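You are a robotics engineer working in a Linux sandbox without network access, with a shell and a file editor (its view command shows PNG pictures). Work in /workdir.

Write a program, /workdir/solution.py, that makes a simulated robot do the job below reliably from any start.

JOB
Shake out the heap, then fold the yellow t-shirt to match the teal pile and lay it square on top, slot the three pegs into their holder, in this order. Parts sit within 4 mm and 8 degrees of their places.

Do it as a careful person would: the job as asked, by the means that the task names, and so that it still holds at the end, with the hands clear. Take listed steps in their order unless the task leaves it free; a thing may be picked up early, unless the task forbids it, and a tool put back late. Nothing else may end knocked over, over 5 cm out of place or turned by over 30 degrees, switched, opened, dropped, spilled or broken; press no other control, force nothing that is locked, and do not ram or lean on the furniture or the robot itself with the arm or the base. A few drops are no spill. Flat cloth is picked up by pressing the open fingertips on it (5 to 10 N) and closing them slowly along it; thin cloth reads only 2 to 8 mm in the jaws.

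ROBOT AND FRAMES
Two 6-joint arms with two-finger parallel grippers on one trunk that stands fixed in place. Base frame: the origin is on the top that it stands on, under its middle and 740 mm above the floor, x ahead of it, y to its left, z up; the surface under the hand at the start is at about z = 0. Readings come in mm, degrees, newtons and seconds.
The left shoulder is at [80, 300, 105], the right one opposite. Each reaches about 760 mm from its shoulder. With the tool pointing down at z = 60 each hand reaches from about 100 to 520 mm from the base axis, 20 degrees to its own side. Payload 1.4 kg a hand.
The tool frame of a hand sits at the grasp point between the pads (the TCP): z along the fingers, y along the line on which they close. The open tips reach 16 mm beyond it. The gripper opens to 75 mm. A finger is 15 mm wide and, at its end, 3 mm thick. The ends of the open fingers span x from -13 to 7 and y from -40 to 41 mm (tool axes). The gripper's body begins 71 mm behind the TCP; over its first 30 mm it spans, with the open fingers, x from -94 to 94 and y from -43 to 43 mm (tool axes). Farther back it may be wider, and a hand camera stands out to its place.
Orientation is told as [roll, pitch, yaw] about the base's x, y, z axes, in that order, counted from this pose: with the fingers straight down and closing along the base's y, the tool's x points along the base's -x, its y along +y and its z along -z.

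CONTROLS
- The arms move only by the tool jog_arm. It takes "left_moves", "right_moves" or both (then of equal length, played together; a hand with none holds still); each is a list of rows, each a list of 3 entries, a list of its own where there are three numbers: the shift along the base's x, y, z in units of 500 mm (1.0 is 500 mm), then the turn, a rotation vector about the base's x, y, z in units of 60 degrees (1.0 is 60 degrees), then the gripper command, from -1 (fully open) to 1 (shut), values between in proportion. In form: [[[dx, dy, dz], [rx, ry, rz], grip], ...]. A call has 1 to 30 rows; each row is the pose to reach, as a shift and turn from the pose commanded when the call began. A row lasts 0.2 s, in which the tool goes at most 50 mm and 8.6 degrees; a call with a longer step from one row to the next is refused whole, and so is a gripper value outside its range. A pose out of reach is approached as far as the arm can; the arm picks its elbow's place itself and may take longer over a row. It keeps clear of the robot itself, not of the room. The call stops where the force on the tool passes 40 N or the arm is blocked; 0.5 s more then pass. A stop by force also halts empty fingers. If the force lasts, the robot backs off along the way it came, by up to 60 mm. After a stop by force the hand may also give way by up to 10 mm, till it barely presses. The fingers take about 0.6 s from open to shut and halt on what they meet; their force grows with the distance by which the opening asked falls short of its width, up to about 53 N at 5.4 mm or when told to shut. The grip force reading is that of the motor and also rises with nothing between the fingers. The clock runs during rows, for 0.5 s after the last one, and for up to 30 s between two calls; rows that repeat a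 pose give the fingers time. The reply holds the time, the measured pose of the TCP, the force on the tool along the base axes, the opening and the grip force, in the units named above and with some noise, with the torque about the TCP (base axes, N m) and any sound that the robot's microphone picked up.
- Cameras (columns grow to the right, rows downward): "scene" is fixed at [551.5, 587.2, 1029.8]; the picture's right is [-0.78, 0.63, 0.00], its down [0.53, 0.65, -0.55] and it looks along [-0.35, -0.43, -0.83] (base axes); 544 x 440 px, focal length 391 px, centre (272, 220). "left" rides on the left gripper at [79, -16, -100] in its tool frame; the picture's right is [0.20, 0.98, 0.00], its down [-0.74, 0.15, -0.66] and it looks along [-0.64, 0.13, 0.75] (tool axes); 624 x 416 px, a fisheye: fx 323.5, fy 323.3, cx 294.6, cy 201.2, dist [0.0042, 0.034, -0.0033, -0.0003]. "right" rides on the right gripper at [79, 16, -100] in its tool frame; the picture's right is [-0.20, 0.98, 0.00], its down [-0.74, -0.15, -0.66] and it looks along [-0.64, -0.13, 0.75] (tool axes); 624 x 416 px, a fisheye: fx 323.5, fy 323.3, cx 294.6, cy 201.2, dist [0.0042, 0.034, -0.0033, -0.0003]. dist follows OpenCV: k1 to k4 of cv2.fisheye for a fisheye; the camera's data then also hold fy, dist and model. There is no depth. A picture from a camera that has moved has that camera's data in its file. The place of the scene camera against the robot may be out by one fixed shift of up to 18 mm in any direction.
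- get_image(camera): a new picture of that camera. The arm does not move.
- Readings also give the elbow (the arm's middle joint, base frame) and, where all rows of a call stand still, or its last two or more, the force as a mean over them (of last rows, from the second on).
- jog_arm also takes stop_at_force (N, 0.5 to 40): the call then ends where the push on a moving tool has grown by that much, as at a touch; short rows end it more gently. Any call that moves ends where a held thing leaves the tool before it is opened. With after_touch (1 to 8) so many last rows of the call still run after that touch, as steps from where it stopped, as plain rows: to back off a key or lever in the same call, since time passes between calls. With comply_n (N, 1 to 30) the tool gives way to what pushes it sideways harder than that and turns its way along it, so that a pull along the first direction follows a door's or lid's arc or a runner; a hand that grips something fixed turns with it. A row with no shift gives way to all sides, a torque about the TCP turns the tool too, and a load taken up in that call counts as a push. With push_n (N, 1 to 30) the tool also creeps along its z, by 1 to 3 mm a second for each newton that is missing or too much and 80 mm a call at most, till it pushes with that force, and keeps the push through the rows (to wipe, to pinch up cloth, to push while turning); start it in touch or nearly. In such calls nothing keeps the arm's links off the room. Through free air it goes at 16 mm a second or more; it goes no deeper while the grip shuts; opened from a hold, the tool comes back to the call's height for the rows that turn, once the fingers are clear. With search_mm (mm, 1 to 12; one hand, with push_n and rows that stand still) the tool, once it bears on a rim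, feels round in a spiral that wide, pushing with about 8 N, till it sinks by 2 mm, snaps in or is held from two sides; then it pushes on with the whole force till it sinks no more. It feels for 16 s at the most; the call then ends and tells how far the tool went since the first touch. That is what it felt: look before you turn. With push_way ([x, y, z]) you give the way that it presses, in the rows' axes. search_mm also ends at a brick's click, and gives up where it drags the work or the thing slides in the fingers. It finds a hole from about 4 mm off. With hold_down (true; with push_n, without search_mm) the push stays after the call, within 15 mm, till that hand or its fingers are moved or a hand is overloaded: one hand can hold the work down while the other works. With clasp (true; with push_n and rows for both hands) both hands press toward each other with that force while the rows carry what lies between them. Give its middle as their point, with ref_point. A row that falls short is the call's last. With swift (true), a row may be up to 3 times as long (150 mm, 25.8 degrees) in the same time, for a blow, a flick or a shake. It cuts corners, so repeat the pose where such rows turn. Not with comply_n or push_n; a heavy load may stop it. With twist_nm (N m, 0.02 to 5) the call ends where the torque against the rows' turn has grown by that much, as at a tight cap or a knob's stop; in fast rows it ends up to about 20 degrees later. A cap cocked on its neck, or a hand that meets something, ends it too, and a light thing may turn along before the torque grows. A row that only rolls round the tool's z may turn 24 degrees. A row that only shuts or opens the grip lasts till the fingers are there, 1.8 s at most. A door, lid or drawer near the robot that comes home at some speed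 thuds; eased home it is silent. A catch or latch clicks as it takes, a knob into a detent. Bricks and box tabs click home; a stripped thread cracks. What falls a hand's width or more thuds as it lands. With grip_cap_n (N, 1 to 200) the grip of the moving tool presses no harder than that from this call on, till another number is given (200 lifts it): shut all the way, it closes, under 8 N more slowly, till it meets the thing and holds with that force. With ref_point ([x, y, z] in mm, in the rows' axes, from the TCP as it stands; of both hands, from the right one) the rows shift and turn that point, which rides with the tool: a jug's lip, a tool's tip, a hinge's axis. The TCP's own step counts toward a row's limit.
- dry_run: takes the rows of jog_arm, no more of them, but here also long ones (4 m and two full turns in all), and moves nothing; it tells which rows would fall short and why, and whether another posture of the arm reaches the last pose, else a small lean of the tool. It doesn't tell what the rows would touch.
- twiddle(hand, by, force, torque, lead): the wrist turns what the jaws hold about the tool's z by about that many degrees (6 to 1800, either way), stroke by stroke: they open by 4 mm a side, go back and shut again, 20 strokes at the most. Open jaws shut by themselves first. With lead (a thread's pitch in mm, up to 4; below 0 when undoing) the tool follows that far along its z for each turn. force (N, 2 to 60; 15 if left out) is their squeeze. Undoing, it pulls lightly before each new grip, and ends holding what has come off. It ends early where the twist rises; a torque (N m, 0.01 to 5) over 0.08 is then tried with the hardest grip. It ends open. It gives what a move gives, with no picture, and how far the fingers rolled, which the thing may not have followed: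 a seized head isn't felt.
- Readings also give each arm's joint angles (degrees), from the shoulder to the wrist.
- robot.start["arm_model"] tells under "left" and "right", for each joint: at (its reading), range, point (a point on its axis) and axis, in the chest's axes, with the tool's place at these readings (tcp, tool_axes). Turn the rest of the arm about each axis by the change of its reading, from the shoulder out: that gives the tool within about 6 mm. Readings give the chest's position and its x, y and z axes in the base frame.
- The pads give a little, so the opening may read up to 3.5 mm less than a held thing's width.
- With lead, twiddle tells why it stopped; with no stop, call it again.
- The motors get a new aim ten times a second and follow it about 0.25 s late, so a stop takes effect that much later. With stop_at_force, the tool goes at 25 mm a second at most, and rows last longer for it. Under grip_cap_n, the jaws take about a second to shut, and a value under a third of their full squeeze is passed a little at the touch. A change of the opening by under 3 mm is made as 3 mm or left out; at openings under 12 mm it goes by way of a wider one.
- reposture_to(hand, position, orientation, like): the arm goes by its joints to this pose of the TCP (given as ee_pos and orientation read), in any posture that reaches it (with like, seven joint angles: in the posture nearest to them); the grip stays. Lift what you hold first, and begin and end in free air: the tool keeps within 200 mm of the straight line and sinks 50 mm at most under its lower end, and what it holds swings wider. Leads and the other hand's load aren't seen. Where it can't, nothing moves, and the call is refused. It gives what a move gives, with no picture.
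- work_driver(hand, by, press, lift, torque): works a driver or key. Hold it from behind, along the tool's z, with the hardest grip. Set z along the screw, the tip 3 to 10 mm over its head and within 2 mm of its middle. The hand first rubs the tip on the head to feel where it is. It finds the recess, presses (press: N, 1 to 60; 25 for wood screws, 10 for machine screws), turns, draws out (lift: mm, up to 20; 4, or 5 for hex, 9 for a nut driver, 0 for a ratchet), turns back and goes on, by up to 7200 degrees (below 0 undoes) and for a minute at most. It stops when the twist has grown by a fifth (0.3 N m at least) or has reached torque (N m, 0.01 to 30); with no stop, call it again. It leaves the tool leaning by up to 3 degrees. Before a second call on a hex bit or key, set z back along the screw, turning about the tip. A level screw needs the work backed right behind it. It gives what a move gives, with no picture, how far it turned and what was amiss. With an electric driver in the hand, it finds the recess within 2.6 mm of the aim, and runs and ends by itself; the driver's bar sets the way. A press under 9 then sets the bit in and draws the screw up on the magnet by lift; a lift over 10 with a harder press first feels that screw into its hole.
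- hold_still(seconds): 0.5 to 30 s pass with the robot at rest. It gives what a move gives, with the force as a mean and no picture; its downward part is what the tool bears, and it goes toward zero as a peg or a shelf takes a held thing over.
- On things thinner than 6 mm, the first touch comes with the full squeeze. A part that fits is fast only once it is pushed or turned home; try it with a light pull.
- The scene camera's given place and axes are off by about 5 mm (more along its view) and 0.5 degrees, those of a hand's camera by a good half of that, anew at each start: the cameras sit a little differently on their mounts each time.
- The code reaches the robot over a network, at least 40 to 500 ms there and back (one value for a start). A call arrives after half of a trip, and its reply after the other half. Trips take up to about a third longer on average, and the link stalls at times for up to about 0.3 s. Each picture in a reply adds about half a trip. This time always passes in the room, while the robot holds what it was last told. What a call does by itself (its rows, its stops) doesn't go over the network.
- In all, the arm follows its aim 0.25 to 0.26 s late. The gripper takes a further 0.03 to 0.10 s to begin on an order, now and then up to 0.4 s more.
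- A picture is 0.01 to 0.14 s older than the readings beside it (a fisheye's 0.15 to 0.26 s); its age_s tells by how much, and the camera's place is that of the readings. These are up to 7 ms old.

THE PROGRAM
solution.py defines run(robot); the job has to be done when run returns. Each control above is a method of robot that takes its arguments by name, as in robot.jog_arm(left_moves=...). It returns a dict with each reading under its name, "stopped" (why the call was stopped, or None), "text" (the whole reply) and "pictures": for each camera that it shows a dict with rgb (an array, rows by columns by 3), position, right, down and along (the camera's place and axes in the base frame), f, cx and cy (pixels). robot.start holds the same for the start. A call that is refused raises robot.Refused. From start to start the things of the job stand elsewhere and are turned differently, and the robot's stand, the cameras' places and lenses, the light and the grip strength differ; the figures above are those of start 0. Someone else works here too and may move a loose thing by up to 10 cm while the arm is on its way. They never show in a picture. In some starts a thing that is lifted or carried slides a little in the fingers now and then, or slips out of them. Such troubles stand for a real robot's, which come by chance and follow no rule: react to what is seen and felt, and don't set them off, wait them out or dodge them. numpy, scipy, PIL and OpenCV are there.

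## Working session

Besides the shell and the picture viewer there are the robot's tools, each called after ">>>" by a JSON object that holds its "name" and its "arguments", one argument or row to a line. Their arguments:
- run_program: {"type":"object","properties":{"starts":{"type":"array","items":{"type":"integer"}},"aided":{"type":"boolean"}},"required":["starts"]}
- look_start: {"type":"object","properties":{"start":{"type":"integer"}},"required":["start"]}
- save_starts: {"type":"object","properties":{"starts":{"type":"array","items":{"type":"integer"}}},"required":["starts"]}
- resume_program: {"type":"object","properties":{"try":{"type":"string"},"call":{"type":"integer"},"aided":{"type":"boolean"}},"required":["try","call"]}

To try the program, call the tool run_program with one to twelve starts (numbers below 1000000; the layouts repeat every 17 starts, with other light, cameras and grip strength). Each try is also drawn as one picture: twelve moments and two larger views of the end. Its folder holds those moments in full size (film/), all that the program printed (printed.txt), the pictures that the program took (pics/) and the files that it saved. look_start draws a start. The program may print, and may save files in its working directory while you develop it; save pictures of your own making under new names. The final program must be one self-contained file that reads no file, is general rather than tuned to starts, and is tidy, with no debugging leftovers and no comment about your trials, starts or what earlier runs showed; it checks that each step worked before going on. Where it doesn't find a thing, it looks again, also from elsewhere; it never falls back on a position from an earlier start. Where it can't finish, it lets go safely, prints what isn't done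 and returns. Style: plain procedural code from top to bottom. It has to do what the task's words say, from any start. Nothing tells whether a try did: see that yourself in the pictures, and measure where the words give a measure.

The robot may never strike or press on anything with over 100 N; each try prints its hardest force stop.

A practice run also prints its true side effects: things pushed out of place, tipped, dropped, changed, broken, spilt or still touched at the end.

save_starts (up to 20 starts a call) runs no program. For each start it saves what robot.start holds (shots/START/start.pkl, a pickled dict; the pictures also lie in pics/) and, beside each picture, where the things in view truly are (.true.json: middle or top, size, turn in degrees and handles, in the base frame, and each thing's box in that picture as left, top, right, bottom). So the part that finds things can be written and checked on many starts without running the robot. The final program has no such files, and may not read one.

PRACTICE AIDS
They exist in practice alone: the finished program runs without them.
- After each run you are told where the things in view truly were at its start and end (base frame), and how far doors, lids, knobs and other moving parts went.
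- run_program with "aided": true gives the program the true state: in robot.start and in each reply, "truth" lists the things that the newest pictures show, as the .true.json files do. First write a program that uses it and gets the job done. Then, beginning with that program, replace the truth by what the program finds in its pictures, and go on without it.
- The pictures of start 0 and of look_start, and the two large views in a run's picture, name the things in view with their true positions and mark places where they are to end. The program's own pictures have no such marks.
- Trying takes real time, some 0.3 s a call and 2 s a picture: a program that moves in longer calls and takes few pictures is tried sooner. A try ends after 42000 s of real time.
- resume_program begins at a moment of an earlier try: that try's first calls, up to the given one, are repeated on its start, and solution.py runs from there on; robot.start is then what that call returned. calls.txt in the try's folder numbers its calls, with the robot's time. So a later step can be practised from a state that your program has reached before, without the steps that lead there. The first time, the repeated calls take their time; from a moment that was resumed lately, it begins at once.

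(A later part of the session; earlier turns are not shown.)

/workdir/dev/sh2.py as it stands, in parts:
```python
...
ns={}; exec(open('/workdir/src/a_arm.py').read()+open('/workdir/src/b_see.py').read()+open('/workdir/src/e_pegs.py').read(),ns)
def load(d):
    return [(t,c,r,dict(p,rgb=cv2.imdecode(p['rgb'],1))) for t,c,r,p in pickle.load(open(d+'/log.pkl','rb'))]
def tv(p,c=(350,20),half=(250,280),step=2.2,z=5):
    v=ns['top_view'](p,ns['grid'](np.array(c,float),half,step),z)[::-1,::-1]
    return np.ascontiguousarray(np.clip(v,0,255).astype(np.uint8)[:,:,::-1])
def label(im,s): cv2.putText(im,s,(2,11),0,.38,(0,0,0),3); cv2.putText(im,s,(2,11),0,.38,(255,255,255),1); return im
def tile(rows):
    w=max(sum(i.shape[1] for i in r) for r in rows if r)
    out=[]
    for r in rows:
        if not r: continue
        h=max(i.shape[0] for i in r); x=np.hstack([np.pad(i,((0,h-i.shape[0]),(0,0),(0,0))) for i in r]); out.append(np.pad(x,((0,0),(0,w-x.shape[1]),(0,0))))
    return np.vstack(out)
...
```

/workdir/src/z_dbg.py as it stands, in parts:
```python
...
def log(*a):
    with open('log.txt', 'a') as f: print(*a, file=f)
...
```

```bash
cd /workdir; cat > /tmp/gaps.py <<'E'
import sys,re,glob,collections; sys.path.insert(0,'/workdir/dev')
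from sh2 import ns,np
from scipy.spatial.transform import Rotation as Rot
G=collections.defaultdict(list); F=collections.defaultdict(list)
for d in sorted(glob.glob('runs/03[234]_*')):
    P={}; tag=None; fly=None
    def flush():
        if tag and len(P)==2:
            b=[ns['balls'](h,ns['joints'](h,*P[h])) for h in ('left','right')]
            G[tag[1]].append((round(float(ns['gap'](*b)[0])),d[5:]+tag[0]))
    for l in open(d+'/log.txt'):
        m=re.match(r'(#\d+) (\S+)',l)
        if m:
            flush(); tag=(m[1],m[2].replace('fold_and_stack.',''))
            if fly is not None: F[tag[1]].append((fly,d[5:]+tag[0])); fly=None
        m=re.match(r'  fly \[(.*)\]',l)
        if m: fly=min(map(int,m[1].split(',')))
        m=re.match(r'    (left|right) \[(.*?)\] err \[.*?\] \[(.*?)\]',l)
        if m: P[m[1]]=(np.array(m[2].split(),float),Rot.from_euler('xyz',[float(v) for v in m[3].split(',')],degrees=True).as_matrix()@ns['TOOL_DOWN'])
for t,v in G.items():
    v.sort()
    if v[0][0]<45: print('gap',t,len(v),v[:5])
for t,v in F.items():
    v.sort(reverse=True)
    if v[0][0]>-25: print('fly',t,len(v),v[:5])
E
python /tmp/gaps.py; grep -l "other arm" runs/03[1-4]_*/log.txt | while read f; do echo $f; grep -n "other arm" $f | cut -c1-200; done
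```

```text
gap shake_out.lay_crosswise.let_go 8 [(44, '032_start14#49'), (44, '032_start2#37'), (46, '032_start11#40'), (49, '032_start0#52'), (50, '033_start4#279')]
gap shake_out.lay_in_lane.take_hem 78 [(19, '033_start2#263'), (28, '033_start7#276'), (28, '033_start7#289'), (29, '032_start11#46'), (32, '032_start0#55')]
gap shake_out.lay_in_lane.carry 53 [(30, '033_start4#251'), (38, '032_start12#47'), (42, '032_start2#50'), (42, '033_start6#323'), (42, '033_start7#295')]
gap shake_out.lay_in_lane.let_go 22 [(40, '033_start4#252'), (47, '032_start2#51'), (47, '033_start1#286'), (49, '032_start12#48'), (49, '033_start7#296')]
gap fold_sides.fold_side.take 132 [(6, '032_start11#120'), (6, '032_start4#118'), (13, '032_start9#126'), (18, '032_start9#109'), (20, '032_start14#109')]
gap fold_sides.fold_side.fold 44 [(42, '032_start12#124'), (46, '032_start12#123'), (48, '032_start12#107'), (52, '032_start1#102'), (53, '032_start11#130')]
gap fold_in_half.take.pinch 36 [(37, '032_start4#143'), (40, '032_start1#129'), (43, '032_start11#140'), (44, '032_start4#138'), (45, '032_start9#146')]
gap fold_in_half.fold.carry 11 [(26, '032_start9#147'), (29, '032_start0#153'), (32, '032_start3#142'), (37, '032_start4#144'), (38, '032_start1#130')]
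gap fold_in_half.fold.let_go 11 [(42, '032_start9#148'), (54, '032_start3#143'), (55, '032_start4#145'), (56, '032_start14#148'), (57, '032_start5#136')]
gap stack.carry.go 56 [(19, '032_start4#167'), (19, '032_start4#168'), (21, '032_start4#169'), (23, '032_start4#165'), (24, '032_start1#151')]
gap put_down.let_go.go 5 [(3, '032_start1#166'), (30, '032_start1#165'), (91, '034_start33#214'), (276, '034_start17#250'), (381, '034_start25#171')]
gap shake_out.take_heap 299 [(10, '034_start5#60'), (29, '034_start5#61'), (36, '034_start5#59'), (45, '034_start5#48'), (51, '034_start5#58')]
gap shake_out.lay_in_lane 215 [(-2, '034_start25#295'), (-2, '034_start25#296'), (-2, '034_start25#297'), (-1, '034_start25#287'), (-1, '034_start25#288')]
gap fold_sides.fold_side 393 [(20, '033_start10#100'), (22, '034_start18#131'), (25, '033_start11#121'), (26, '033_start15#90'), (26, '033_start4#112')]
gap fold_in_half.take 61 [(29, '033_start6#198'), (34, '033_start1#132'), (34, '033_start15#127'), (36, '034_start32#126'), (37, '033_start10#137')]
gap fold_in_half.fold 38 [(30, '033_start9#147'), (30, '034_start29#189'), (35, '033_start0#156'), (36, '033_start1#133'), (38, '034_start18#169')]
gap stack.take_packet 155 [(34, '033_start1#152'), (41, '034_start32#146'), (43, '033_start1#153'), (43, '034_start18#188'), (44, '033_start0#175')]
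gap stack.carry 75 [(37, '033_start6#226'), (38, '033_start10#160'), (38, '033_start4#155'), (39, '033_start15#150'), (39, '034_start18#191')]
gap shake_out.put_down 14 [(41, '034_start5#63'), (54, '034_start18#55'), (194, '033_start6#33'), (212, '034_start25#214'), (239, '034_start25#216')]
fly shake_out.lay_in_lane.take_hem 23 [(20, '033_start1#279'), (-40, '033_start7#289'), (-40, '033_start7#276'), (-40, '033_start7#263'), (-40, '033_start6#317')]
fly put_down.draw_out.park 1 [(250, '032_start1#167')]
fly shake_out.take_heap 98 [(77, '034_start5#60'), (-38, '034_start17#83'), (-39, '034_start33#173'), (-39, '034_start17#93'), (-39, '034_start17#189')]
fly shake_out.lay_in_lane 32 [(1512, '034_start25#300'), (-16, '034_start25#311'), (-28, '033_start10#43'), (-40, '034_start5#87'), (-40, '034_start33#204')]
runs/031_start15/log.txt
386:#157 stack.carry.go t 248.6 wall 4890  ['left hand out of reach, approached as far as the arm can: row 25 (row 25: the arm would meet the other arm; short by 14.0 mm and 3.0 degrees)']
389:#158 stack.carry.go t 249.4 wall 4932  ['left hand out of reach, approached as far as the arm can: row 1 (row 1: the arm would meet the other arm; short by 20.0 mm and 6.0 degrees)']
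392:#159 stack.carry.go t 250.3 wall 4974  ['left hand out of reach, approached as far as the arm can: row 1 (row 1: the arm would meet the other arm; short by 19.0 mm and 6.0 degrees)']
397:#163 stack.carry.go t 251.9 wall 5051  ['left hand out of reach, approached as far as the arm can: row 1 (row 1: the arm would meet the other arm; short by 7.0 mm and 1.0 degrees)']
400:#164 stack.carry.go t 253.0 wall 5086  ['left hand out of reach, approached as far as the arm can: row 1 (row 1: the arm would meet the other arm; short by 21.0 mm and 4.0 degrees)']
403:#165 stack.carry.go t 253.8 wall 5116  ['left hand out of reach, approached as far as the arm can: row 1 (row 1: the arm would meet the other arm; short by 9.0 mm and 2.0 degrees)']
runs/031_start32/log.txt
389:#163 stack.carry.go t 313.2 wall 5374  ['left hand out of reach, approached as far as the arm can: row 25 (row 25: the arm would meet the other arm; short by 11.0 mm and 2.0 degrees)']
392:#164 stack.carry.go t 314.3 wall 5400  ['left hand out of reach, approached as far as the arm can: row 1 (row 1: the arm would meet the other arm; short by 19.0 mm and 4.0 degrees)']
395:#165 stack.carry.go t 315.4 wall 5427  ['left hand out of reach, approached as far as the arm can: row 1 (row 1: the arm would meet the other arm; short by 19.0 mm and 4.0 degrees)']
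398:#166 stack.carry.go t 316.5 wall 5456  ['left hand out of reach, approached as far as the arm can: row 1 (row 1: the arm would meet the other arm; short by 36.0 mm and 7.0 degrees)']
403:#170 stack.carry.go t 320.0 wall 5559  ['left hand out of reach, approached as far as the arm can: row 3 (row 3: the arm would meet the other arm; short by 7.0 mm and 2.0 degrees)']
406:#171 stack.carry.go t 321.1 wall 5584  ['left hand out of reach, approached as far as the arm can: row 1 (row 1: the arm would meet the other arm; short by 7.0 mm and 3.0 degrees)']
runs/032_start1/log.txt
427:#151 stack.carry.go t 285.1 wall 5423  ['left hand out of reach, approached as far as the arm can: row 17 (row 17: the arm would meet the other arm; short by 21.0 mm and 4.0 degrees)']
430:#152 stack.carry.go t 286.1 wall 5482  ['left hand out of reach, approached as far as the arm can: row 1 (row 1: the arm would meet the other arm; short by 17.0 mm and 5.0 degrees)']
433:#153 stack.carry.go t 287.1 wall 5529  ['left hand out of reach, approached as far as the arm can: row 1 (row 1: the arm would meet the other arm; short by 16.0 mm and 4.0 degrees)']
439:#155 stack.carry.go t 288.9 wall 5612  ['left hand out of reach, approached as far as the arm can: row 1 (row 1: the arm would meet the other arm; short by 15.0 mm and 1.0 degrees)']
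442:#156 stack.carry.go t 290.0 wall 5666  ['left hand out of reach, approached as far as the arm can: row 1 (row 1: the arm would meet the other arm; short by 26.0 mm and 4.0 degrees)', 'right hand o
445:#157 stack.carry.go t 291.1 wall 5726 stopped in row 2 (left hand): the arm was blocked (hand on the other arm); the commanded pose is now the measured one ['left hand out of reach, approached as 
448:#158 stack.carry.go t 292.2 wall 5777  ['left hand out of reach, approached as far as the arm can: row 1 (row 1: the arm would meet the other arm; short by 10.0 mm and 2.0 degrees)', 'right hand o
451:#159 stack.carry.go t 293.3 wall 5823  ['left hand out of reach, approached as far as the arm can: row 1 (row 1: the arm would meet the other arm; short by 25.0 mm and 3.0 degrees)']
454:#160 stack.carry.go t 294.2 wall 5858 stopped in row 1 (left hand): the arm was blocked (hand on the other arm); the commanded pose is now the measured one ['left hand out of reach, approached as 
457:#161 stack.carry.go t 295.2 wall 5909  ['left hand out of reach, approached as far as the arm can: row 1 (row 1: the arm would meet the other arm; short by 4.0 mm and 3.0 degrees)', 'right hand ou
460:#162 stack.carry.go t 296.3 wall 5955  ['left hand out of reach, approached as far as the arm can: row 1 (row 1: the arm would meet the other arm; short by 19.0 mm and 3.0 degrees)', 'the right up
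463:#163 stack.carry.go t 297.3 wall 5991 stopped in row 1 (left hand): the arm was blocked (hand on the other arm); the commanded pose is now the measured one ['left hand out of reach, approached as 
466:STOPPED the arm was stopped: stopped in row 1 (left hand): the arm was blocked (hand on the other arm); the commanded pose is now the measured one
470:#165 put_down.let_go.go t 299.7 wall 6047  ['left hand out of reach, approached as far as the arm can: row 5 (row 5: the arm would meet the other arm; short by 1.0 mm and 3.0 degrees)']
472:#166 put_down.let_go.go t 301.5 wall 6076  ['left hand out of reach, approached as far as the arm can: row 5 (row 5: the arm would meet the other arm; short by 3.0 mm and 2.0 degrees)']
runs/032_start11/log.txt
467:#162 stack.carry.go t 248.7 wall 5130  ['left hand out of reach, approached as far as the arm can: row 17 (row 17: the arm would meet the other arm; short by 13.0 mm and 5.0 degrees)']
470:#163 stack.carry.go t 249.5 wall 5155  ['left hand out of reach, approached as far as the arm can: row 1 (row 1: the arm would meet the other arm; short by 11.0 mm and 4.0 degrees)']
473:#164 stack.carry.go t 250.3 wall 5184  ['left hand out of reach, approached as far as the arm can: row 1 (row 1: the arm would meet the other arm; short by 10.0 mm and 5.0 degrees)']
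479:#166 stack.carry.go t 251.6 wall 5233  ['right hand out of reach, approached as far as the arm can: row 1 (row 1: the arm would meet the other arm; short by 3.0 mm and 4.0 degrees)']
482:#167 stack.carry.go t 252.5 wall 5267 stopped in row 2 (left hand): the arm was blocked (arm near the other arm); the commanded pose is now the measured one 
485:#168 stack.carry.go t 253.3 wall 5299  ['right hand out of reach, approached as far as the arm can: row 1 (row 1: the arm would meet the other arm; short by 5.0 mm and 7.0 degrees)']
488:#169 stack.carry.go t 254.2 wall 5330  ['right hand out of reach, approached as far as the arm can: row 1 (row 1: the arm would meet the other arm; short by 4.0 mm and 7.0 degrees)']
runs/032_start13/log.txt
413:#148 stack.carry.go t 263.5 wall 5069  ['left hand out of reach, approached as far as the arm can: row 3 (row 3: the arm would meet the other arm; short by 4.0 mm and 0.0 degrees)']
416:#149 stack.carry.go t 264.6 wall 5107  ['right hand out of reach, approached as far as the arm can: row 2 (row 2: the arm would meet the other arm; short by 7.0 mm and 4.0 degrees)']
runs/032_start4/log.txt
464:#167 stack.carry.go t 247.9 wall 5115  ['left hand out of reach, approached as far as the arm can: row 2 (row 2: the arm would meet the other arm; short by 3.0 mm and 2.0 degrees)', 'right hand ou
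467:#168 stack.carry.go t 248.8 wall 5139  ['left hand out of reach, approached as far as the arm can: row 1 (row 1: the arm would meet the other arm; short by 8.0 mm and 2.0 degrees)', 'right hand ou
470:#169 stack.carry.go t 249.6 wall 5165  ['right hand out of reach, approached as far as the arm can: row 1 (row 1: the arm would meet the other arm; short by 4.0 mm and 7.0 degrees)', 'the right up
runs/033_start1/log.txt
397:#157 fold_and_stack.stack.carry t 293.0 wall 4681  ['right hand out of reach, approached as far as the arm can: row 4 (row 4: the arm would meet the other arm; short by 10.0 mm and 6.0 degrees)']
runs/033_start11/log.txt
433:#169 fold_and_stack.stack.carry t 257.8 wall 4440  ['left hand out of reach, approached as far as the arm can: row 15 (row 15: the arm would meet the other arm; short by 11.0 mm and 3.0 degrees)']
436:#170 fold_and_stack.stack.carry t 258.6 wall 4479  ['left hand out of reach, approached as far as the arm can: row 1 (row 1: the arm would meet the other arm; short by 10.0 mm and 4.0 degrees)']
439:#171 fold_and_stack.stack.carry t 259.4 wall 4520  ['left hand out of reach, approached as far as the arm can: row 1 (row 1: the arm would meet the other arm; short by 10.0 mm and 4.0 degrees)']
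444:#173 fold_and_stack.stack.carry t 260.5 wall 4580  ['left hand out of reach, approached as far as the arm can: row 1 (row 1: the arm would meet the other arm; short by 15.0 mm and 3.0 degrees)']
447:#174 fold_and_stack.stack.carry t 261.4 wall 4628  ['left hand out of reach, approached as far as the arm can: row 1 (row 1: the arm would meet the other arm; short by 20.0 mm and 6.0 degrees)', '
450:#175 fold_and_stack.stack.carry t 262.2 wall 4668  ['left hand out of reach, approached as far as the arm can: row 1 (row 1: the arm would meet the other arm; short by 7.0 mm and 2.0 degrees)', 'r
453:#176 fold_and_stack.stack.carry t 263.0 wall 4710  ['left hand out of reach, approached as far as the arm can: row 1 (row 1: the arm would meet the other arm; short by 12.0 mm and 4.0 degrees)', '
456:#177 fold_and_stack.stack.carry t 263.8 wall 4750  ['right hand out of reach, approached as far as the arm can: row 1 (row 1: the arm would meet the other arm; short by 6.0 mm and 6.0 degrees)']
runs/034_start18/log.txt
499:#193 fold_and_stack.stack.carry t 322.6 wall 6142  ['right hand out of reach, approached as far as the arm can: row 4 (row 4: the arm would meet the other arm; short by 6.0 mm and 7.0 degrees)']
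502:#194 fold_and_stack.stack.carry t 323.4 wall 6171  ['right hand out of reach, approached as far as the arm can: row 1 (row 1: the arm would meet the other arm; short by 8.0 mm and 4.0 degrees)']
runs/034_start25/log.txt
390:#159 fold_and_stack.stack.carry t 247.4 wall 3439  ['left hand out of reach, approached as far as the arm can: row 3 (row 3: the arm would meet the other arm; short by 10.0 mm and 2.0 degrees)']
393:#160 fold_and_stack.stack.carry t 248.2 wall 3466  ['left hand out of reach, approached as far as the arm can: row 1 (row 1: the arm would meet the other arm; short by 13.0 mm and 1.0 degrees)', '
396:#161 fold_and_stack.stack.carry t 248.9 wall 3487 stopped in row 1 (left hand): the arm was blocked (arm near the other arm); the commanded pose is now the measured one 
399:#162 fold_and_stack.stack.carry t 249.6 wall 3506 stopped in row 1 (left hand): the arm was blocked (arm near the other arm); the commanded pose is now the measured one ['right hand out of reach, 
756:#287 fold_and_stack.shake_out.lay_in_lane t 493.7 wall 7946  ['right hand out of reach, approached as far as the arm can: row 3 (row 3: the arm would meet the other arm; short by 2.0 mm and 4.0 de
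759:#288 fold_and_stack.shake_out.lay_in_lane t 494.5 wall 7947  ['right hand out of reach, approached as far as the arm can: row 1 (row 1: the arm would meet the other arm; short by 2.0 mm and 6.0 de
762:#289 fold_and_stack.shake_out.lay_in_lane t 495.3 wall 7949  ['left hand out of reach, approached as far as the arm can: row 1 (row 1: the arm would meet the other arm; short by 3.0 mm and 2.0 deg
765:#290 fold_and_stack.shake_out.lay_in_lane t 496.1 wall 7951  ['left hand out of reach, approached as far as the arm can: row 1 (row 1: the arm would meet the other arm; short by 3.0 mm and 3.0 deg
768:#291 fold_and_stack.shake_out.lay_in_lane t 496.9 wall 7952  ['left hand out of reach, approached as far as the arm can: row 1 (row 1: the arm would meet the other arm; short by 3.0 mm and 3.0 deg
771:#292 fold_and_stack.shake_out.lay_in_lane t 497.6 wall 7954  ['left hand out of reach, approached as far as the arm can: row 1 (row 1: the arm would meet the other arm; short by 3.0 mm and 3.0 deg
774:#293 fold_and_stack.shake_out.lay_in_lane t 498.4 wall 7956  ['left hand out of reach, approached as far as the arm can: row 1 (row 1: the arm would meet the other arm; short by 4.0 mm and 3.0 deg
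777:#294 fold_and_stack.shake_out.lay_in_lane t 499.2 wall 7958  ['left hand out of reach, approached as far as the arm can: row 1 (row 1: the arm would meet the other arm; short by 4.0 mm and 3.0 deg
780:#295 fold_and_stack.shake_out.lay_in_lane t 499.9 wall 7960  ['left hand out of reach, approached as far as the arm can: row 1 (row 1: the arm would meet the other arm; short by 4.0 mm and 3.0 deg
783:#296 fold_and_stack.shake_out.lay_in_lane t 500.7 wall 7962  ['left hand out of reach, approached as far as the arm can: row 1 (row 1: the arm would meet the other arm; short by 4.0 mm and 3.0 deg
786:#297 fold_and_stack.shake_out.lay_in_lane t 501.5 wall 7963  ['left hand out of reach, approached as far as the arm can: row 1 (row 1: the arm would meet the other arm; short by 6.0 mm and 3.0 deg
797:#300 fold_and_stack.shake_out.lay_in_lane t 507.5 wall 7978  ['right hand out of reach, approached as far as the arm can: row 2 (row 2: the arm would meet the other arm; short by 4.0 mm and 7.0 de
800:#301 fold_and_stack.shake_out.lay_in_lane t 508.2 wall 7980  ['right hand out of reach, approached as far as the arm can: row 1 (row 1: the arm would meet the other arm; short by 10.0 mm and 12.0 
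803:#302 fold_and_stack.shake_out.lay_in_lane t 509.0 wall 7982  ['right hand out of reach, approached as far as the arm can: row 1 (row 1: the arm would meet the other arm; short by 19.0 mm and 21.0 
806:#303 fold_and_stack.shake_out.lay_in_lane t 509.8 wall 7983  ['right hand out of reach, approached as far as the arm can: row 1 (row 1: the arm would meet the other arm; short by 17.0 mm and 17.0 
809:#304 fold_and_stack.shake_out.lay_in_lane t 510.5 wall 7985  ['left hand out of reach, approached as far as the arm can: row 1 (row 1: the arm would meet the other arm; short by 7.0 mm and 8.0 deg
812:#305 fold_and_stack.shake_out.lay_in_lane t 511.2 wall 7987 stopped in row 1 (left hand): the arm was blocked (arm near the other arm); the commanded pose is now the measured one ['left hand out o
819:#308 fold_and_stack.shake_out.lay_in_lane t 512.1 wall 7993 stopped in row 1 (left hand): the arm was blocked (arm near the other arm); the commanded pose is now the measured one ['left hand out o
runs/034_start5/log.txt
161:#60 fold_and_stack.shake_out.take_heap t 100.6 wall 2018  ['right hand out of reach, approached as far as the arm can: row 4 (row 4: the arm would meet the other arm; short by 16.0 mm and 12.0 deg
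163:#61 fold_and_stack.shake_out.take_heap t 101.9 wall 2055 stopped in row 3 (right hand): the force on the tool passed its limit at 42 N (the readings are from after the stop) (hand on the other arm
```

```bash
cd /workdir/runs; grep -n "" 034_start17/log.txt | sed -n '/#60 /,/#84 /p' | grep -v "TRUTH #" | cut -c1-260 | head -90; grep -h "left the tool" 03[1-4]_*/log.txt | cut -c1-200 | head -30
```

```text
158:#60 fold_and_stack.shake_out.take_heap t 108.5 wall 1997  
159:    left [299.2   4.1   3.3] err [-5. -4. -1.] [5.1, -7.9, -43.5] F [-0.8, -4.6, 9.6] w 2.9
160:    right [ 562.8 -100.3    2.2] err [11. -0. -5.] [4.1, -33.8, 44.4] F [2.6, -0.7, 10.0] w 0.0
161:MISS ['right']
162:#61 fold_and_stack.shake_out.take_heap t 111.1 wall 2052  
163:    right [ 571.5 -119.1   53.8] err [-10.  -1.  -9.] [5.1, -32.9, 43.2] F [-4.1, 0.4, -1.2] w 16.1
164:#62 fold_and_stack.shake_out.take_heap t 112.4 wall 2079  
165:    right [ 557.8 -122.7   61.6] err [ 1.  1. -1.] [6.3, -32.1, 42.6] F [5.1, 1.8, 1.0] w 48.0
166:  refine right [ 575. -129.] guess [-2. 10.] shift [ 2. 12.] agreed 0.93
167:    snap -1
168:#64 fold_and_stack.shake_out.take_heap t 114.2 wall 2125  
169:    right [ 569.8 -110.3   14.3] err [-1. -0.  5.] [6.0, -32.9, 43.3] F [-0.1, 0.1, 1.4] w 48.0
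170:#65 fold_and_stack.shake_out.take_heap t 117.6 wall 2212  
171:    right [563.2 -92.8   2.9] err [11.  1. -9.] [4.8, -35.5, 43.9] F [4.8, -1.2, 7.6] w 0.0
172:MISS ['right']
173:#66 fold_and_stack.shake_out.take_heap t 120.2 wall 2275  
174:    right [ 571.5 -110.9   53.1] err [-11.  -0. -10.] [5.6, -34.2, 42.5] F [-3.2, -0.7, -1.4] w 16.1
175:#67 fold_and_stack.shake_out.take_heap t 121.5 wall 2305  
176:    right [ 559.9 -118.6   63.7] err [0. 1. 1.] [6.6, -32.8, 41.8] F [5.4, 1.8, 0.9] w 55.0
177:  refine right [ 576. -129.] guess [ 2. 12.] shift [ 8. 15.] agreed 0.92
178:    snap 1
179:#69 fold_and_stack.shake_out.take_heap t 123.3 wall 2351  
180:    right [ 570.4 -106.    13.2] err [-2. -1.  3.] [6.5, -33.4, 41.9] F [3.0, 0.8, 0.0] w 55.0
181:#70 fold_and_stack.shake_out.take_heap t 127.3 wall 2453  
182:    right [565.3 -84.2   3. ] err [14.  2. -7.] [4.6, -36.6, 42.8] F [5.5, -1.2, 7.6] w 1.8
183:#71 fold_and_stack.shake_out.shake_and_lay t 129.5 wall 2509 stopped in row 3 (right hand): the held thing left the tool; the commanded pose is now the measured one 
184:    left [303.8   7.  113.2] err [ -76. -221. -317.] [6.3, -13.6, -44.2] F [1.0, 0.4, -0.6] w 2.9
185:    right [552.9 -87.8 105.7] err [ 173.  -35. -324.] [5.7, -38.6, 41.2] F [-1.3, 1.2, 0.1] w 0.9
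186:#72 fold_and_stack.shake_out.shake_and_lay t 132.3 wall 2570  
187:    left [378.4 226.3 426.6] err [-2. -1. -3.] [-5.0, -62.2, 1.6] F [-1.0, 1.5, -3.7] w 2.6
188:    right [380.  -52.5 430.4] err [-0.  0.  0.] [26.6, -66.6, -14.2] F [-0.2, -2.2, -3.5] w 0.9
189:#73 fold_and_stack.shake_out.shake_and_lay t 133.3 wall 2591  
190:    left [380.6 263.5 429.9] err [ 1.  2. -0.] [-3.8, -62.5, 2.1] F [-1.1, -1.7, -3.0] w 2.6
191:    right [380.6 -85.3 431.3] err [1. 2. 1.] [19.6, -67.8, -11.0] F [2.1, 2.1, 3.9] w 0.9
192:span 348.781147958689 tension 1.8866075400295754 excess 0
193:#74 fold_and_stack.shake_out.shake_and_lay t 134.4 wall 2611  
194:    left [380.5 295.4 430. ] err [ 0. -2.  0.] [0.0, -62.3, 0.1] F [1.5, 0.9, 3.6] w 2.6
195:    right [ 380.  -122.8  430. ] err [-0. -1. -0.] [14.3, -65.9, -7.8] F [0.7, 1.2, 0.1] w 0.9
196:span 418.2868631176444 tension 0.14920325447392715 excess 0.24714242052232294
197:#75 fold_and_stack.shake_out.shake_and_lay t 135.4 wall 2634  
198:    left [379.2 323.2 430.2] err [-1.  1.  0.] [2.4, -62.3, -2.0] F [0.0, 0.3, -2.1] w 2.6
199:    right [ 381.1 -146.3  429.5] err [ 1.  0. -1.] [12.5, -64.9, -6.7] F [1.0, -0.2, -2.3] w 0.9
200:span 469.47934608608637 tension -0.2522120855017475 excess 0.24714242052232294
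201:#76 fold_and_stack.shake_out.shake_and_lay t 136.5 wall 2655  
202:    left [379.8 335.3 430.5] err [-0. -1.  0.] [1.5, -62.4, -0.2] F [0.3, -0.1, 2.1] w 2.6
203:    right [ 378.3 -162.2  429.2] err [-2. -1. -1.] [13.1, -64.2, -8.1] F [1.3, 2.2, 3.3] w 0.9
204:span 497.48891472217497 tension 1.15300422649595 excess 0.5026850594348389
205:#77 fold_and_stack.shake_out.shake_and_lay t 138.3 wall 2694  
206:    left [382.9 332.9 430.7] err [3. 0. 1.] [3.5, -62.7, -2.1] F [-1.1, -0.9, -4.2] w 2.6
207:    right [ 381.9 -156.   430.1] err [2. 2. 0.] [12.2, -64.6, -5.9] F [-2.2, -1.2, -3.6] w 0.9
208:#78 fold_and_stack.shake_out.shake_and_lay t 140.3 wall 2737  
209:    left [221.3 335.  361.8] err [-1.  2.  2.] [8.2, -58.3, -1.1] F [2.0, -1.1, 1.1] w 2.6
210:    right [ 220.6 -159.1  360.8] err [-1. -1.  1.] [26.8, -49.9, -7.5] F [-0.6, 0.6, -0.4] w 0.9
211:#79 fold_and_stack.shake_out.shake_and_lay t 143.8 wall 2835  
212:    left [546.  332.   18.1] err [-2. -1.  2.] [0.3, -11.4, -1.0] F [-7.0, -0.8, -0.6] w 2.6
213:    right [ 545.8 -157.7   17.7] err [-2.  0.  2.] [2.0, -15.5, -0.8] F [-1.3, -1.0, 1.0] w 0.9
214:#80 fold_and_stack.shake_out.shake_and_lay t 146.1 wall 2890  
215:    left [555.  359.7  75.5] err [ 1. -1. -3.] [1.4, -19.2, -0.4] F [5.4, 0.0, 1.6] w 26.6
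216:    right [ 555.9 -187.    73.3] err [ 2. -1. -5.] [2.7, -20.8, -0.3] F [-2.2, -0.7, -2.0] w 24.9
217:  fly [-40, -28, -28, -20, -20]
218:#81 fold_and_stack.shake_out.see_shirt t 148.6 wall 2897  
219:    left [144.8 537.6 149. ] err [-1.  3. -1.] [0.2, -14.0, 69.8] F [0.5, 1.5, 0.4] w 26.6
220:    right [ 145.5 -538.1  151.3] err [ 0. -3.  1.] [-0.2, -14.4, -70.1] F [0.9, -1.1, 0.5] w 24.9
222:  TRUTH pile [282.0, -361.0, 39.0] 92.0
223:  hem [412. 274.] 108.0 107.4 fit 0.85 width 329.0 length 205.0
224:  line [431. 280.] 147.8 width 184.0 length 269.0
225:  WAY ends
226:  fly [-38, -26, -26, -18, -18]
227:#83 fold_and_stack.shake_out.take_heap t 151.5 wall 2909  ['left hand out of reach, approached as far as the arm can: row 7 (row 7: joint 4 at its end (1 is at the shoulder); short by 6.0 mm and 4.0 degrees)']
228:    left [205.7 310.5  68.6] err [ 2. -1.  7.] [2.0, 35.3, -5.2] F [-1.5, 0.1, -0.1] w 40.7
229:#84 fold_and_stack.shake_out.take_heap t 152.6 wall 2921  
#25 shake_out.shake_and_lay.carry t 34.7 wall 661 stopped in row 5 (left hand): the held thing left the tool; the commanded pose is now the measured one 
#275 shake_out.shake_and_lay.carry t 441.3 wall 8989 stopped in row 1 (right hand): the held thing left the tool; the commanded pose is now the measured one 
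#71 fold_and_stack.shake_out.shake_and_lay t 129.5 wall 2509 stopped in row 3 (right hand): the held thing left the tool; the commanded pose is now the measured one 
#162 slot_pegs.set_down.touch_down t 185.6 wall 1092 stopped in row 1 (right hand): the held thing left the tool; the commanded pose is now the measured one 
#213 fold_and_stack.shake_out.lay_crosswise t 344.6 wall 6046 stopped in row 29 (left hand): the held thing left the tool; the commanded pose is now the measured one 
```

```bash
cd /workdir/runs; sed -n '745,822p' 034_start25/log.txt | grep -v "TRUTH" | cut -c1-170 | head -40; sed -n '378,412p' 034_start25/log.txt | grep -v "TRUTH" | cut -c1-260
```

```text
  hem [148.  20.] 0.0 -1.4 fit 1.02 width 335.0 length 367.0
  line [148.  11.] 16.5 width 322.0 length 376.0
  fly [-40, 574, -28, 148, -20]
#284 fold_and_stack.shake_out.lay_in_lane t 492.3 wall 7939  
    left [187.4 139.7  62.3] err [3. 2. 2.] [4.3, 24.4, -34.8] F [-2.3, 3.6, -0.4] w 39.1
    right [ 151.1 -117.7   59.4] err [-1.  3. -1.] [-6.8, 18.6, 101.7] F [-1.3, -0.1, 1.1] w 39.3
  refine left [161. 156.] guess [0. 0.] shift [ -8. -12.] agreed 0.96
    snap -7
  refine right [ 152. -130.] guess [0. 0.] shift [ 5. -5.] agreed 0.97
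    snap -5
#287 fold_and_stack.shake_out.lay_in_lane t 493.7 wall 7946  ['right hand out of reach, approached as far as the arm can: row 3 (row 3: the arm would meet the other arm; 
    left [178.4 141.8  55.1] err [26.  1. 49.] [4.7, 21.2, -42.3] F [2.5, -2.5, 0.6] w 39.1
    right [ 157.6 -116.5   52.3] err [-12.  -6.  43.] [-3.2, 21.1, 86.3] F [1.0, 1.0, -0.4] w 39.3
#288 fold_and_stack.shake_out.lay_in_lane t 494.5 wall 7947  ['right hand out of reach, approached as far as the arm can: row 1 (row 1: the arm would meet the other arm; 
    left [178.1 141.6  54.6] err [25.  0. 48.] [4.6, 21.2, -42.4] F [2.2, -2.5, -0.5] w 39.1
    right [ 157.6 -116.5   52.2] err [-12.  -6.  43.] [-3.2, 21.1, 86.4] F [0.4, 0.4, -0.3] w 39.3
#289 fold_and_stack.shake_out.lay_in_lane t 495.3 wall 7949  ['left hand out of reach, approached as far as the arm can: row 1 (row 1: the arm would meet the other arm; s
    left [178.1 141.6  54.6] err [25.  0. 48.] [4.6, 21.2, -42.4] F [2.0, -1.9, -0.6] w 39.1
    right [ 157.6 -116.5   52.2] err [-12.  -6.  43.] [-3.2, 21.1, 86.4] F [0.0, -0.4, 0.4] w 39.3
#290 fold_and_stack.shake_out.lay_in_lane t 496.1 wall 7951  ['left hand out of reach, approached as far as the arm can: row 1 (row 1: the arm would meet the other arm; s
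    left [178.1 141.6  54.6] err [25.  0. 48.] [4.6, 21.2, -42.4] F [2.0, -1.7, 0.1] w 39.1
    right [ 157.6 -116.5   52.2] err [-12.  -6.  43.] [-3.2, 21.1, 86.4] F [-0.1, 0.0, -0.4] w 39.3
#291 fold_and_stack.shake_out.lay_in_lane t 496.9 wall 7952  ['left hand out of reach, approached as far as the arm can: row 1 (row 1: the arm would meet the other arm; s
    left [178.1 141.6  54.6] err [25.  0. 48.] [4.6, 21.2, -42.4] F [1.5, -1.1, -0.7] w 39.1
    right [ 157.6 -116.5   52.2] err [-12.  -6.  43.] [-3.2, 21.1, 86.4] F [-0.2, 0.6, 0.2] w 39.3
#292 fold_and_stack.shake_out.lay_in_lane t 497.6 wall 7954  ['left hand out of reach, approached as far as the arm can: row 1 (row 1: the arm would meet the other arm; s
    left [178.1 141.6  54.6] err [25.  0. 48.] [4.6, 21.2, -42.4] F [1.9, -1.5, -0.4] w 39.1
    right [ 157.5 -116.5   52.2] err [-12.  -6.  43.] [-3.2, 21.1, 86.4] F [-0.4, 1.1, -0.2] w 39.3
#293 fold_and_stack.shake_out.lay_in_lane t 498.4 wall 7956  ['left hand out of reach, approached as far as the arm can: row 1 (row 1: the arm would meet the other arm; s
    left [178.1 141.6  54.7] err [25.  0. 48.] [4.6, 21.2, -42.4] F [0.8, -1.5, 0.3] w 39.1
    right [ 157.5 -116.6   52.2] err [-12.  -6.  43.] [-3.2, 21.1, 86.4] F [-0.1, -1.6, -0.5] w 39.3
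#294 fold_and_stack.shake_out.lay_in_lane t 499.2 wall 7958  ['left hand out of reach, approached as far as the arm can: row 1 (row 1: the arm would meet the other arm; s
    left [178.1 141.6  54.7] err [25.  0. 48.] [4.6, 21.2, -42.4] F [1.3, -1.0, -0.3] w 39.1
    right [ 157.5 -116.6   52.2] err [-12.  -6.  43.] [-3.2, 21.1, 86.4] F [0.8, 0.5, 0.4] w 39.3
#295 fold_and_stack.shake_out.lay_in_lane t 499.9 wall 7960  ['left hand out of reach, approached as far as the arm can: row 1 (row 1: the arm would meet the other arm; s
    left [178.1 141.7  54.7] err [25.  0. 48.] [4.6, 21.1, -42.4] F [1.0, -1.1, -0.1] w 39.1
    right [ 157.5 -116.6   52.2] err [-12.  -6.  43.] [-3.2, 21.1, 86.3] F [0.4, 0.5, -0.3] w 39.3
#296 fold_and_stack.shake_out.lay_in_lane t 500.7 wall 7962  ['left hand out of reach, approached as far as the arm can: row 1 (row 1: the arm would meet the other arm; s
    left [178.  141.7  54.7] err [25.  0. 48.] [4.6, 21.1, -42.4] F [1.1, -2.3, 0.1] w 39.1
    right [ 157.5 -116.6   52.2] err [-12.  -6.  43.] [-3.2, 21.1, 86.3] F [0.5, -0.1, 0.1] w 39.3
    left [249.5  51.3  46.6] err [ 3.  1. -6.] [-18.3, -4.6, -3.4] F [-0.9, -0.5, -1.3] w 5.3
    right [241.9 -49.1  45. ] err [ 0. -5. -7.] [18.2, -0.9, -8.1] F [0.0, 1.0, -2.1] w 6.7
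  TRIAL [5.3, 6.7]
  stack {'left': (array([249.,  51.]), array([ 336., -406.]), 5.3), 'right': (array([242., -49.]), array([ 336., -511.]), 6.7)} span 101.0 hang 147 aside 5.0
#156 fold_and_stack.stack.carry t 241.4 wall 3180  
    left [222.5   8.9 220.1] err [ 2.  1. -2.] [-62.8, -32.8, 0.9] F [-0.9, 0.8, -1.7] w 5.3
    right [214.3 -93.1 222.4] err [ 1. -1.  1.] [27.3, -26.8, -6.1] F [-0.6, 0.0, -2.7] w 6.4
#157 fold_and_stack.stack.carry t 246.0 wall 3372  
    left [ 213.7 -416.5  226.9] err [-1. -6.  1.] [-107.4, -29.7, 8.7] F [-1.7, 5.1, -0.2] w 5.1
    right [ 213.7 -511.1  221. ] err [-1.  4. -1.] [-34.2, -24.5, 8.9] F [0.0, -0.8, 1.6] w 6.2
#159 fold_and_stack.stack.carry t 247.4 wall 3439  ['left hand out of reach, approached as far as the arm can: row 3 (row 3: the arm would meet the other arm; short by 10.0 mm and 2.0 degrees)']
    left [ 215.3 -412.3  195. ] err [-120.   -6.  124.] [-97.5, -29.0, 9.5] F [-0.3, -3.4, -1.1] w 5.1
    right [ 217.  -515.2  181.7] err [-119.   -4.  115.] [-32.9, -25.6, 7.7] F [-0.5, 2.4, -1.8] w 6.2
#160 fold_and_stack.stack.carry t 248.2 wall 3466  ['left hand out of reach, approached as far as the arm can: row 1 (row 1: the arm would meet the other arm; short by 13.0 mm and 1.0 degrees)', 'right hand out of reach, approached as far as the arm can: row 1
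    left [ 219.9 -410.5  189.6] err [-116.   -5.  119.] [-96.8, -28.9, 9.5] F [-0.8, -0.7, 1.1] w 5.1
    right [ 221.  -514.5  176.5] err [-115.   -3.  110.] [-29.7, -25.8, 7.8] F [0.5, 2.5, -1.3] w 6.2
#161 fold_and_stack.stack.carry t 248.9 wall 3487 stopped in row 1 (left hand): the arm was blocked (arm near the other arm); the commanded pose is now the measured one 
    left [ 219.6 -410.5  187.6] err [-116.   -5.  117.] [-96.4, -28.8, 9.2] F [0.6, -1.9, -0.2] w 5.1
    right [ 221.4 -512.   174.8] err [-114.   -1.  108.] [-28.9, -26.0, 7.6] F [0.7, 1.4, 0.7] w 6.2
#162 fold_and_stack.stack.carry t 249.6 wall 3506 stopped in row 1 (left hand): the arm was blocked (arm near the other arm); the commanded pose is now the measured one ['right hand out of reach, approached as far as the arm can: row 1 (row 1: the arm would me
    left [ 219.2 -410.6  186.3] err [-117.   -5.  115.] [-96.1, -28.8, 9.1] F [-0.3, -1.2, -0.9] w 5.1
    right [ 221.6 -510.5  174.5] err [-114.    1.  108.] [-28.6, -26.0, 7.6] F [-0.1, 1.1, -0.3] w 6.2
#163 fold_and_stack.stack.carry t 252.2 wall 3624  
    left [ 333.7 -406.4   74.9] err [-2. -1.  4.] [-88.8, -2.8, 11.7] F [-4.8, 7.6, 0.7] w 5.1
    right [ 333.6 -511.2   69. ] err [-2. -0.  2.] [13.1, -2.9, 4.9] F [-3.4, 2.4, 0.8] w 5.3
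#164 fold_and_stack.stack.let_go t 254.2 wall 3730  
    left [ 327.4 -359.3  140.2] err [ 3.  1. -4.] [-88.2, -2.1, 11.8] F [3.7, -6.5, -0.5] w 23.0
#165 fold_and_stack.stack.let_go t 256.1 wall 3831  
    right [ 333.1 -559.   128.1] err [ 3. -1. -3.] [3.8, -10.6, 3.6] F [0.8, -2.6, -1.2] w 23.2
  fly [-40, -28, -28, -20, -20]
#166 fold_and_stack.stack.fly t 258.3 wall 3838  
    left [330.9 152.9 148.9] err [ 1.  3. -1.] [-2.0, -17.9, 2.0] F [2.1, -0.9, 1.3] w 23.0
  fly [-40, -28, -28, -20, -20]
```

```bash
cd /workdir/runs; for d in 033_* 034_*; do echo -n "${d#0} "; head -1 $d/log.txt | grep -o "'narrower': [0-9]*" | tr -d "\n'" ; awk '/  hem /{h=$(NF-6);hw=$(NF-2)} /  line /{if(!c){a=$0; sub(/.*\] /,"",a); split(a,q," "); L=q[1]-h" w"q[3]" hw"hw" l"q[5]}} /  cuff /{c++; if(c<3) C=C" "$2"/"$3} /  FOLD/{f++; if(f<3){s=$0; sub(/.*larger/,"",s); sub(/collar.*/,"",s); F=F s}} /  FAULT/{if(!g){G=$2}; g=1} END{print " skew",L,"cuffs",C,F,"F",G}' $d/log.txt; done | grep "fill" | sed 's/  */ /g'
```

```text
33_start0 narrower: 12 skew -1.5 w314.0 hw316.0 l434.0 cuffs 336.0/176.0 317.0/236.0 [-4. -8.] out [1. 3. 7. 2.] fill 0.92 [ 0. 11.] out [3. 2. 9. 9.] fill 0.88 F 0.61
33_start1 narrower: 12 skew -0.6 w320.0 hw322.0 l438.0 cuffs 308.0/217.0 337.0/202.0 [ 5. -9.] out [ 1. 4. 15. 3.] fill 0.88 [-3. -7.] out [3. 2. 5. 7.] fill 0.89 F 1.32
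33_start10 narrower: 16 skew -1.2 w316.0 hw310.0 l431.0 cuffs 348.0/184.0 319.0/242.0 [-4. 19.] out [2. 2. 7. 1.] fill 0.92 [15. 32.] out [8. 2. 7. 2.] fill 0.9 F 1.18
33_start11 narrower: 12 skew 1.6 w318.0 hw320.0 l440.0 cuffs 344.0/190.0 318.0/247.0 [-5. -0.] out [1. 2. 9. 1.] fill 0.93 [16. 10.] out [ 5. 1. 15. 1.] fill 0.87 F 1.01
33_start15 narrower: 12 skew 0.5 w325.0 hw331.0 l443.0 cuffs 327.0/207.0 317.0/237.0 [-8. -8.] out [0. 0. 6. 4.] fill 0.94 [-0. 13.] out [3. 2. 5. 5.] fill 0.9 F 0.54
33_start2 narrower: 12 skew 0.6 w304.0 hw300.0 l434.0 cuffs 335.0/210.0 353.0/193.0 [-1. 9.] out [3. 2. 7. 1.] fill 0.92 [10. 16.] out [3. 2. 6. 2.] fill 0.92 F 1.13
33_start3 narrower: 12 skew -1.9 w290.0 hw296.0 l444.0 cuffs 354.0/188.0 358.0/199.0 [ 2. 22.] out [3. 2. 5. 9.] fill 0.89 [29. 25.] out [ 3. 1. 31. 5.] fill 0.82 F 2.05
33_start4 narrower: 12 skew -0.3 w310.0 hw313.0 l433.0 cuffs 306.0/241.0 308.0/186.0 [2. 6.] out [2. 0. 8. 2.] fill 0.93 [14. 19.] out [6. 2. 4. 5.] fill 0.88 F 0.57
33_start6 narrower: 12 skew 3.1 w306.0 hw322.0 l424.0 cuffs 296.0/169.0 340.0/178.0 [6. 1.] out [ 2. 2. 10. 4.] fill 0.9 [22. 40.] out [ 7. 5. 3. 10.] fill 0.82 F 1.62
33_start7 narrower: 16 skew -1.3 w318.0 hw326.0 l452.0 cuffs 365.0/206.0 368.0/184.0 [ 8. 10.] out [ 0. 2. 12. 4.] fill 0.91 [21. 30.] out [5. 6. 4. 2.] fill 0.88 F 1.1
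33_start8 narrower: 16 skew -1.2 w322.0 hw326.0 l439.0 cuffs 340.0/248.0 309.0/202.0 [5. 1.] out [ 1. 2. 11. 2.] fill 0.92 [ 5. 22.] out [2. 1. 8. 1.] fill 0.93 F 0.72
33_start9 narrower: 12 skew -2 w312.0 hw318.0 l441.0 cuffs 335.0/233.0 344.0/214.0 [ 5. 18.] out [ 1. 2. 10. 2.] fill 0.89 [17. 31.] out [1. 3. 6. 8.] fill 0.89 F 1.15
34_start14 skew -1.9 w309.0 hw314.0 l438.0 cuffs 330.0/241.0 346.0/204.0 [9. 6.] out [ 3. 2. 11. 3.] fill 0.89 [ 5. 12.] out [1. 2. 6. 3.] fill 0.9 F 0.68
34_start18 skew 1.2 w318.0 hw314.0 l440.0 cuffs 343.0/233.0 296.0/209.0 [11. 1.] out [ 1. 2. 12. 6.] fill 0.88 [9. 7.] out [ 1. 1. 10. 15.] fill 0.86 F 1.0
34_start2 skew 2.9 w314.0 hw312.0 l445.0 cuffs 347.0/179.0 330.0/225.0 [ 4. 14.] out [3. 2. 4. 8.] fill 0.9 [ 2. 16.] out [0. 2. 4. 2.] fill 0.93 F 0.68
34_start25 skew 0.1 w330.0 hw332.0 l454.0 cuffs 370.0/220.0 325.0/222.0 [-0. -7.] out [1. 1. 7. 1.] fill 0.93 [1. 3.] out [ 1. 3. 12. 9.] fill 0.89 F 1.12
34_start29 skew 3.8 w322.0 hw325.0 l454.0 cuffs 326.0/226.0 325.0/228.0 [-8. 6.] out [1. 2. 5. 1.] fill 0.93 [-9. 7.] out [2. 2. 8. 2.] fill 0.91 F 0.96
34_start32 skew 1.7 w324.0 hw327.0 l438.0 cuffs 315.0/224.0 313.0/208.0 [ -6. -11.] out [3. 1. 5. 2.] fill 0.94 [-3. -2.] out [2. 1. 6. 4.] fill 0.92 F 0.84
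34_start5 skew 0.5 w315.0 hw322.0 l444.0 cuffs 327.0/227.0 327.0/188.0 [-8. 2.] out [1. 3. 5. 2.] fill 0.93 [10. 14.] out [ 4. 2. 11. 8.] fill 0.87 F 0.72
```

```bash
cd /workdir; cat > /tmp/v2.py <<'E'
import sys; sys.path.insert(0,'/workdir/dev')
from sh2 import *
ims=[]
for d in sys.argv[2:]:
    L=load(d); r=[]
    fl=[e for e in L if 'fold_sides.see_shirt' in e[0]][:1]
    for t,c,rr,p in fl: r.append(label(tv(p,(380,10),(250,270),2,6),'%s #%d'%(d.split('start')[-1],rr['n'])))
    for t,c,rr,p in [e for e in L if 'stack_fault' in e[0]][:1]:
        P=ns['footprint'](p,ns['deep_yellow'],(280,-450),250,2,(58,))
        r.append(tv(p,P.mean(0),(150,130),1.2,58))
    ims.append(np.hstack(r))
cv2.imwrite(sys.argv[1],tile([ims[i:i+3] for i in range(0,len(ims),3)]),[1,88])
E
python /tmp/v2.py /tmp/a.jpg runs/033_start* runs/034_start{18,5,29}
```

```text
(no output)
```

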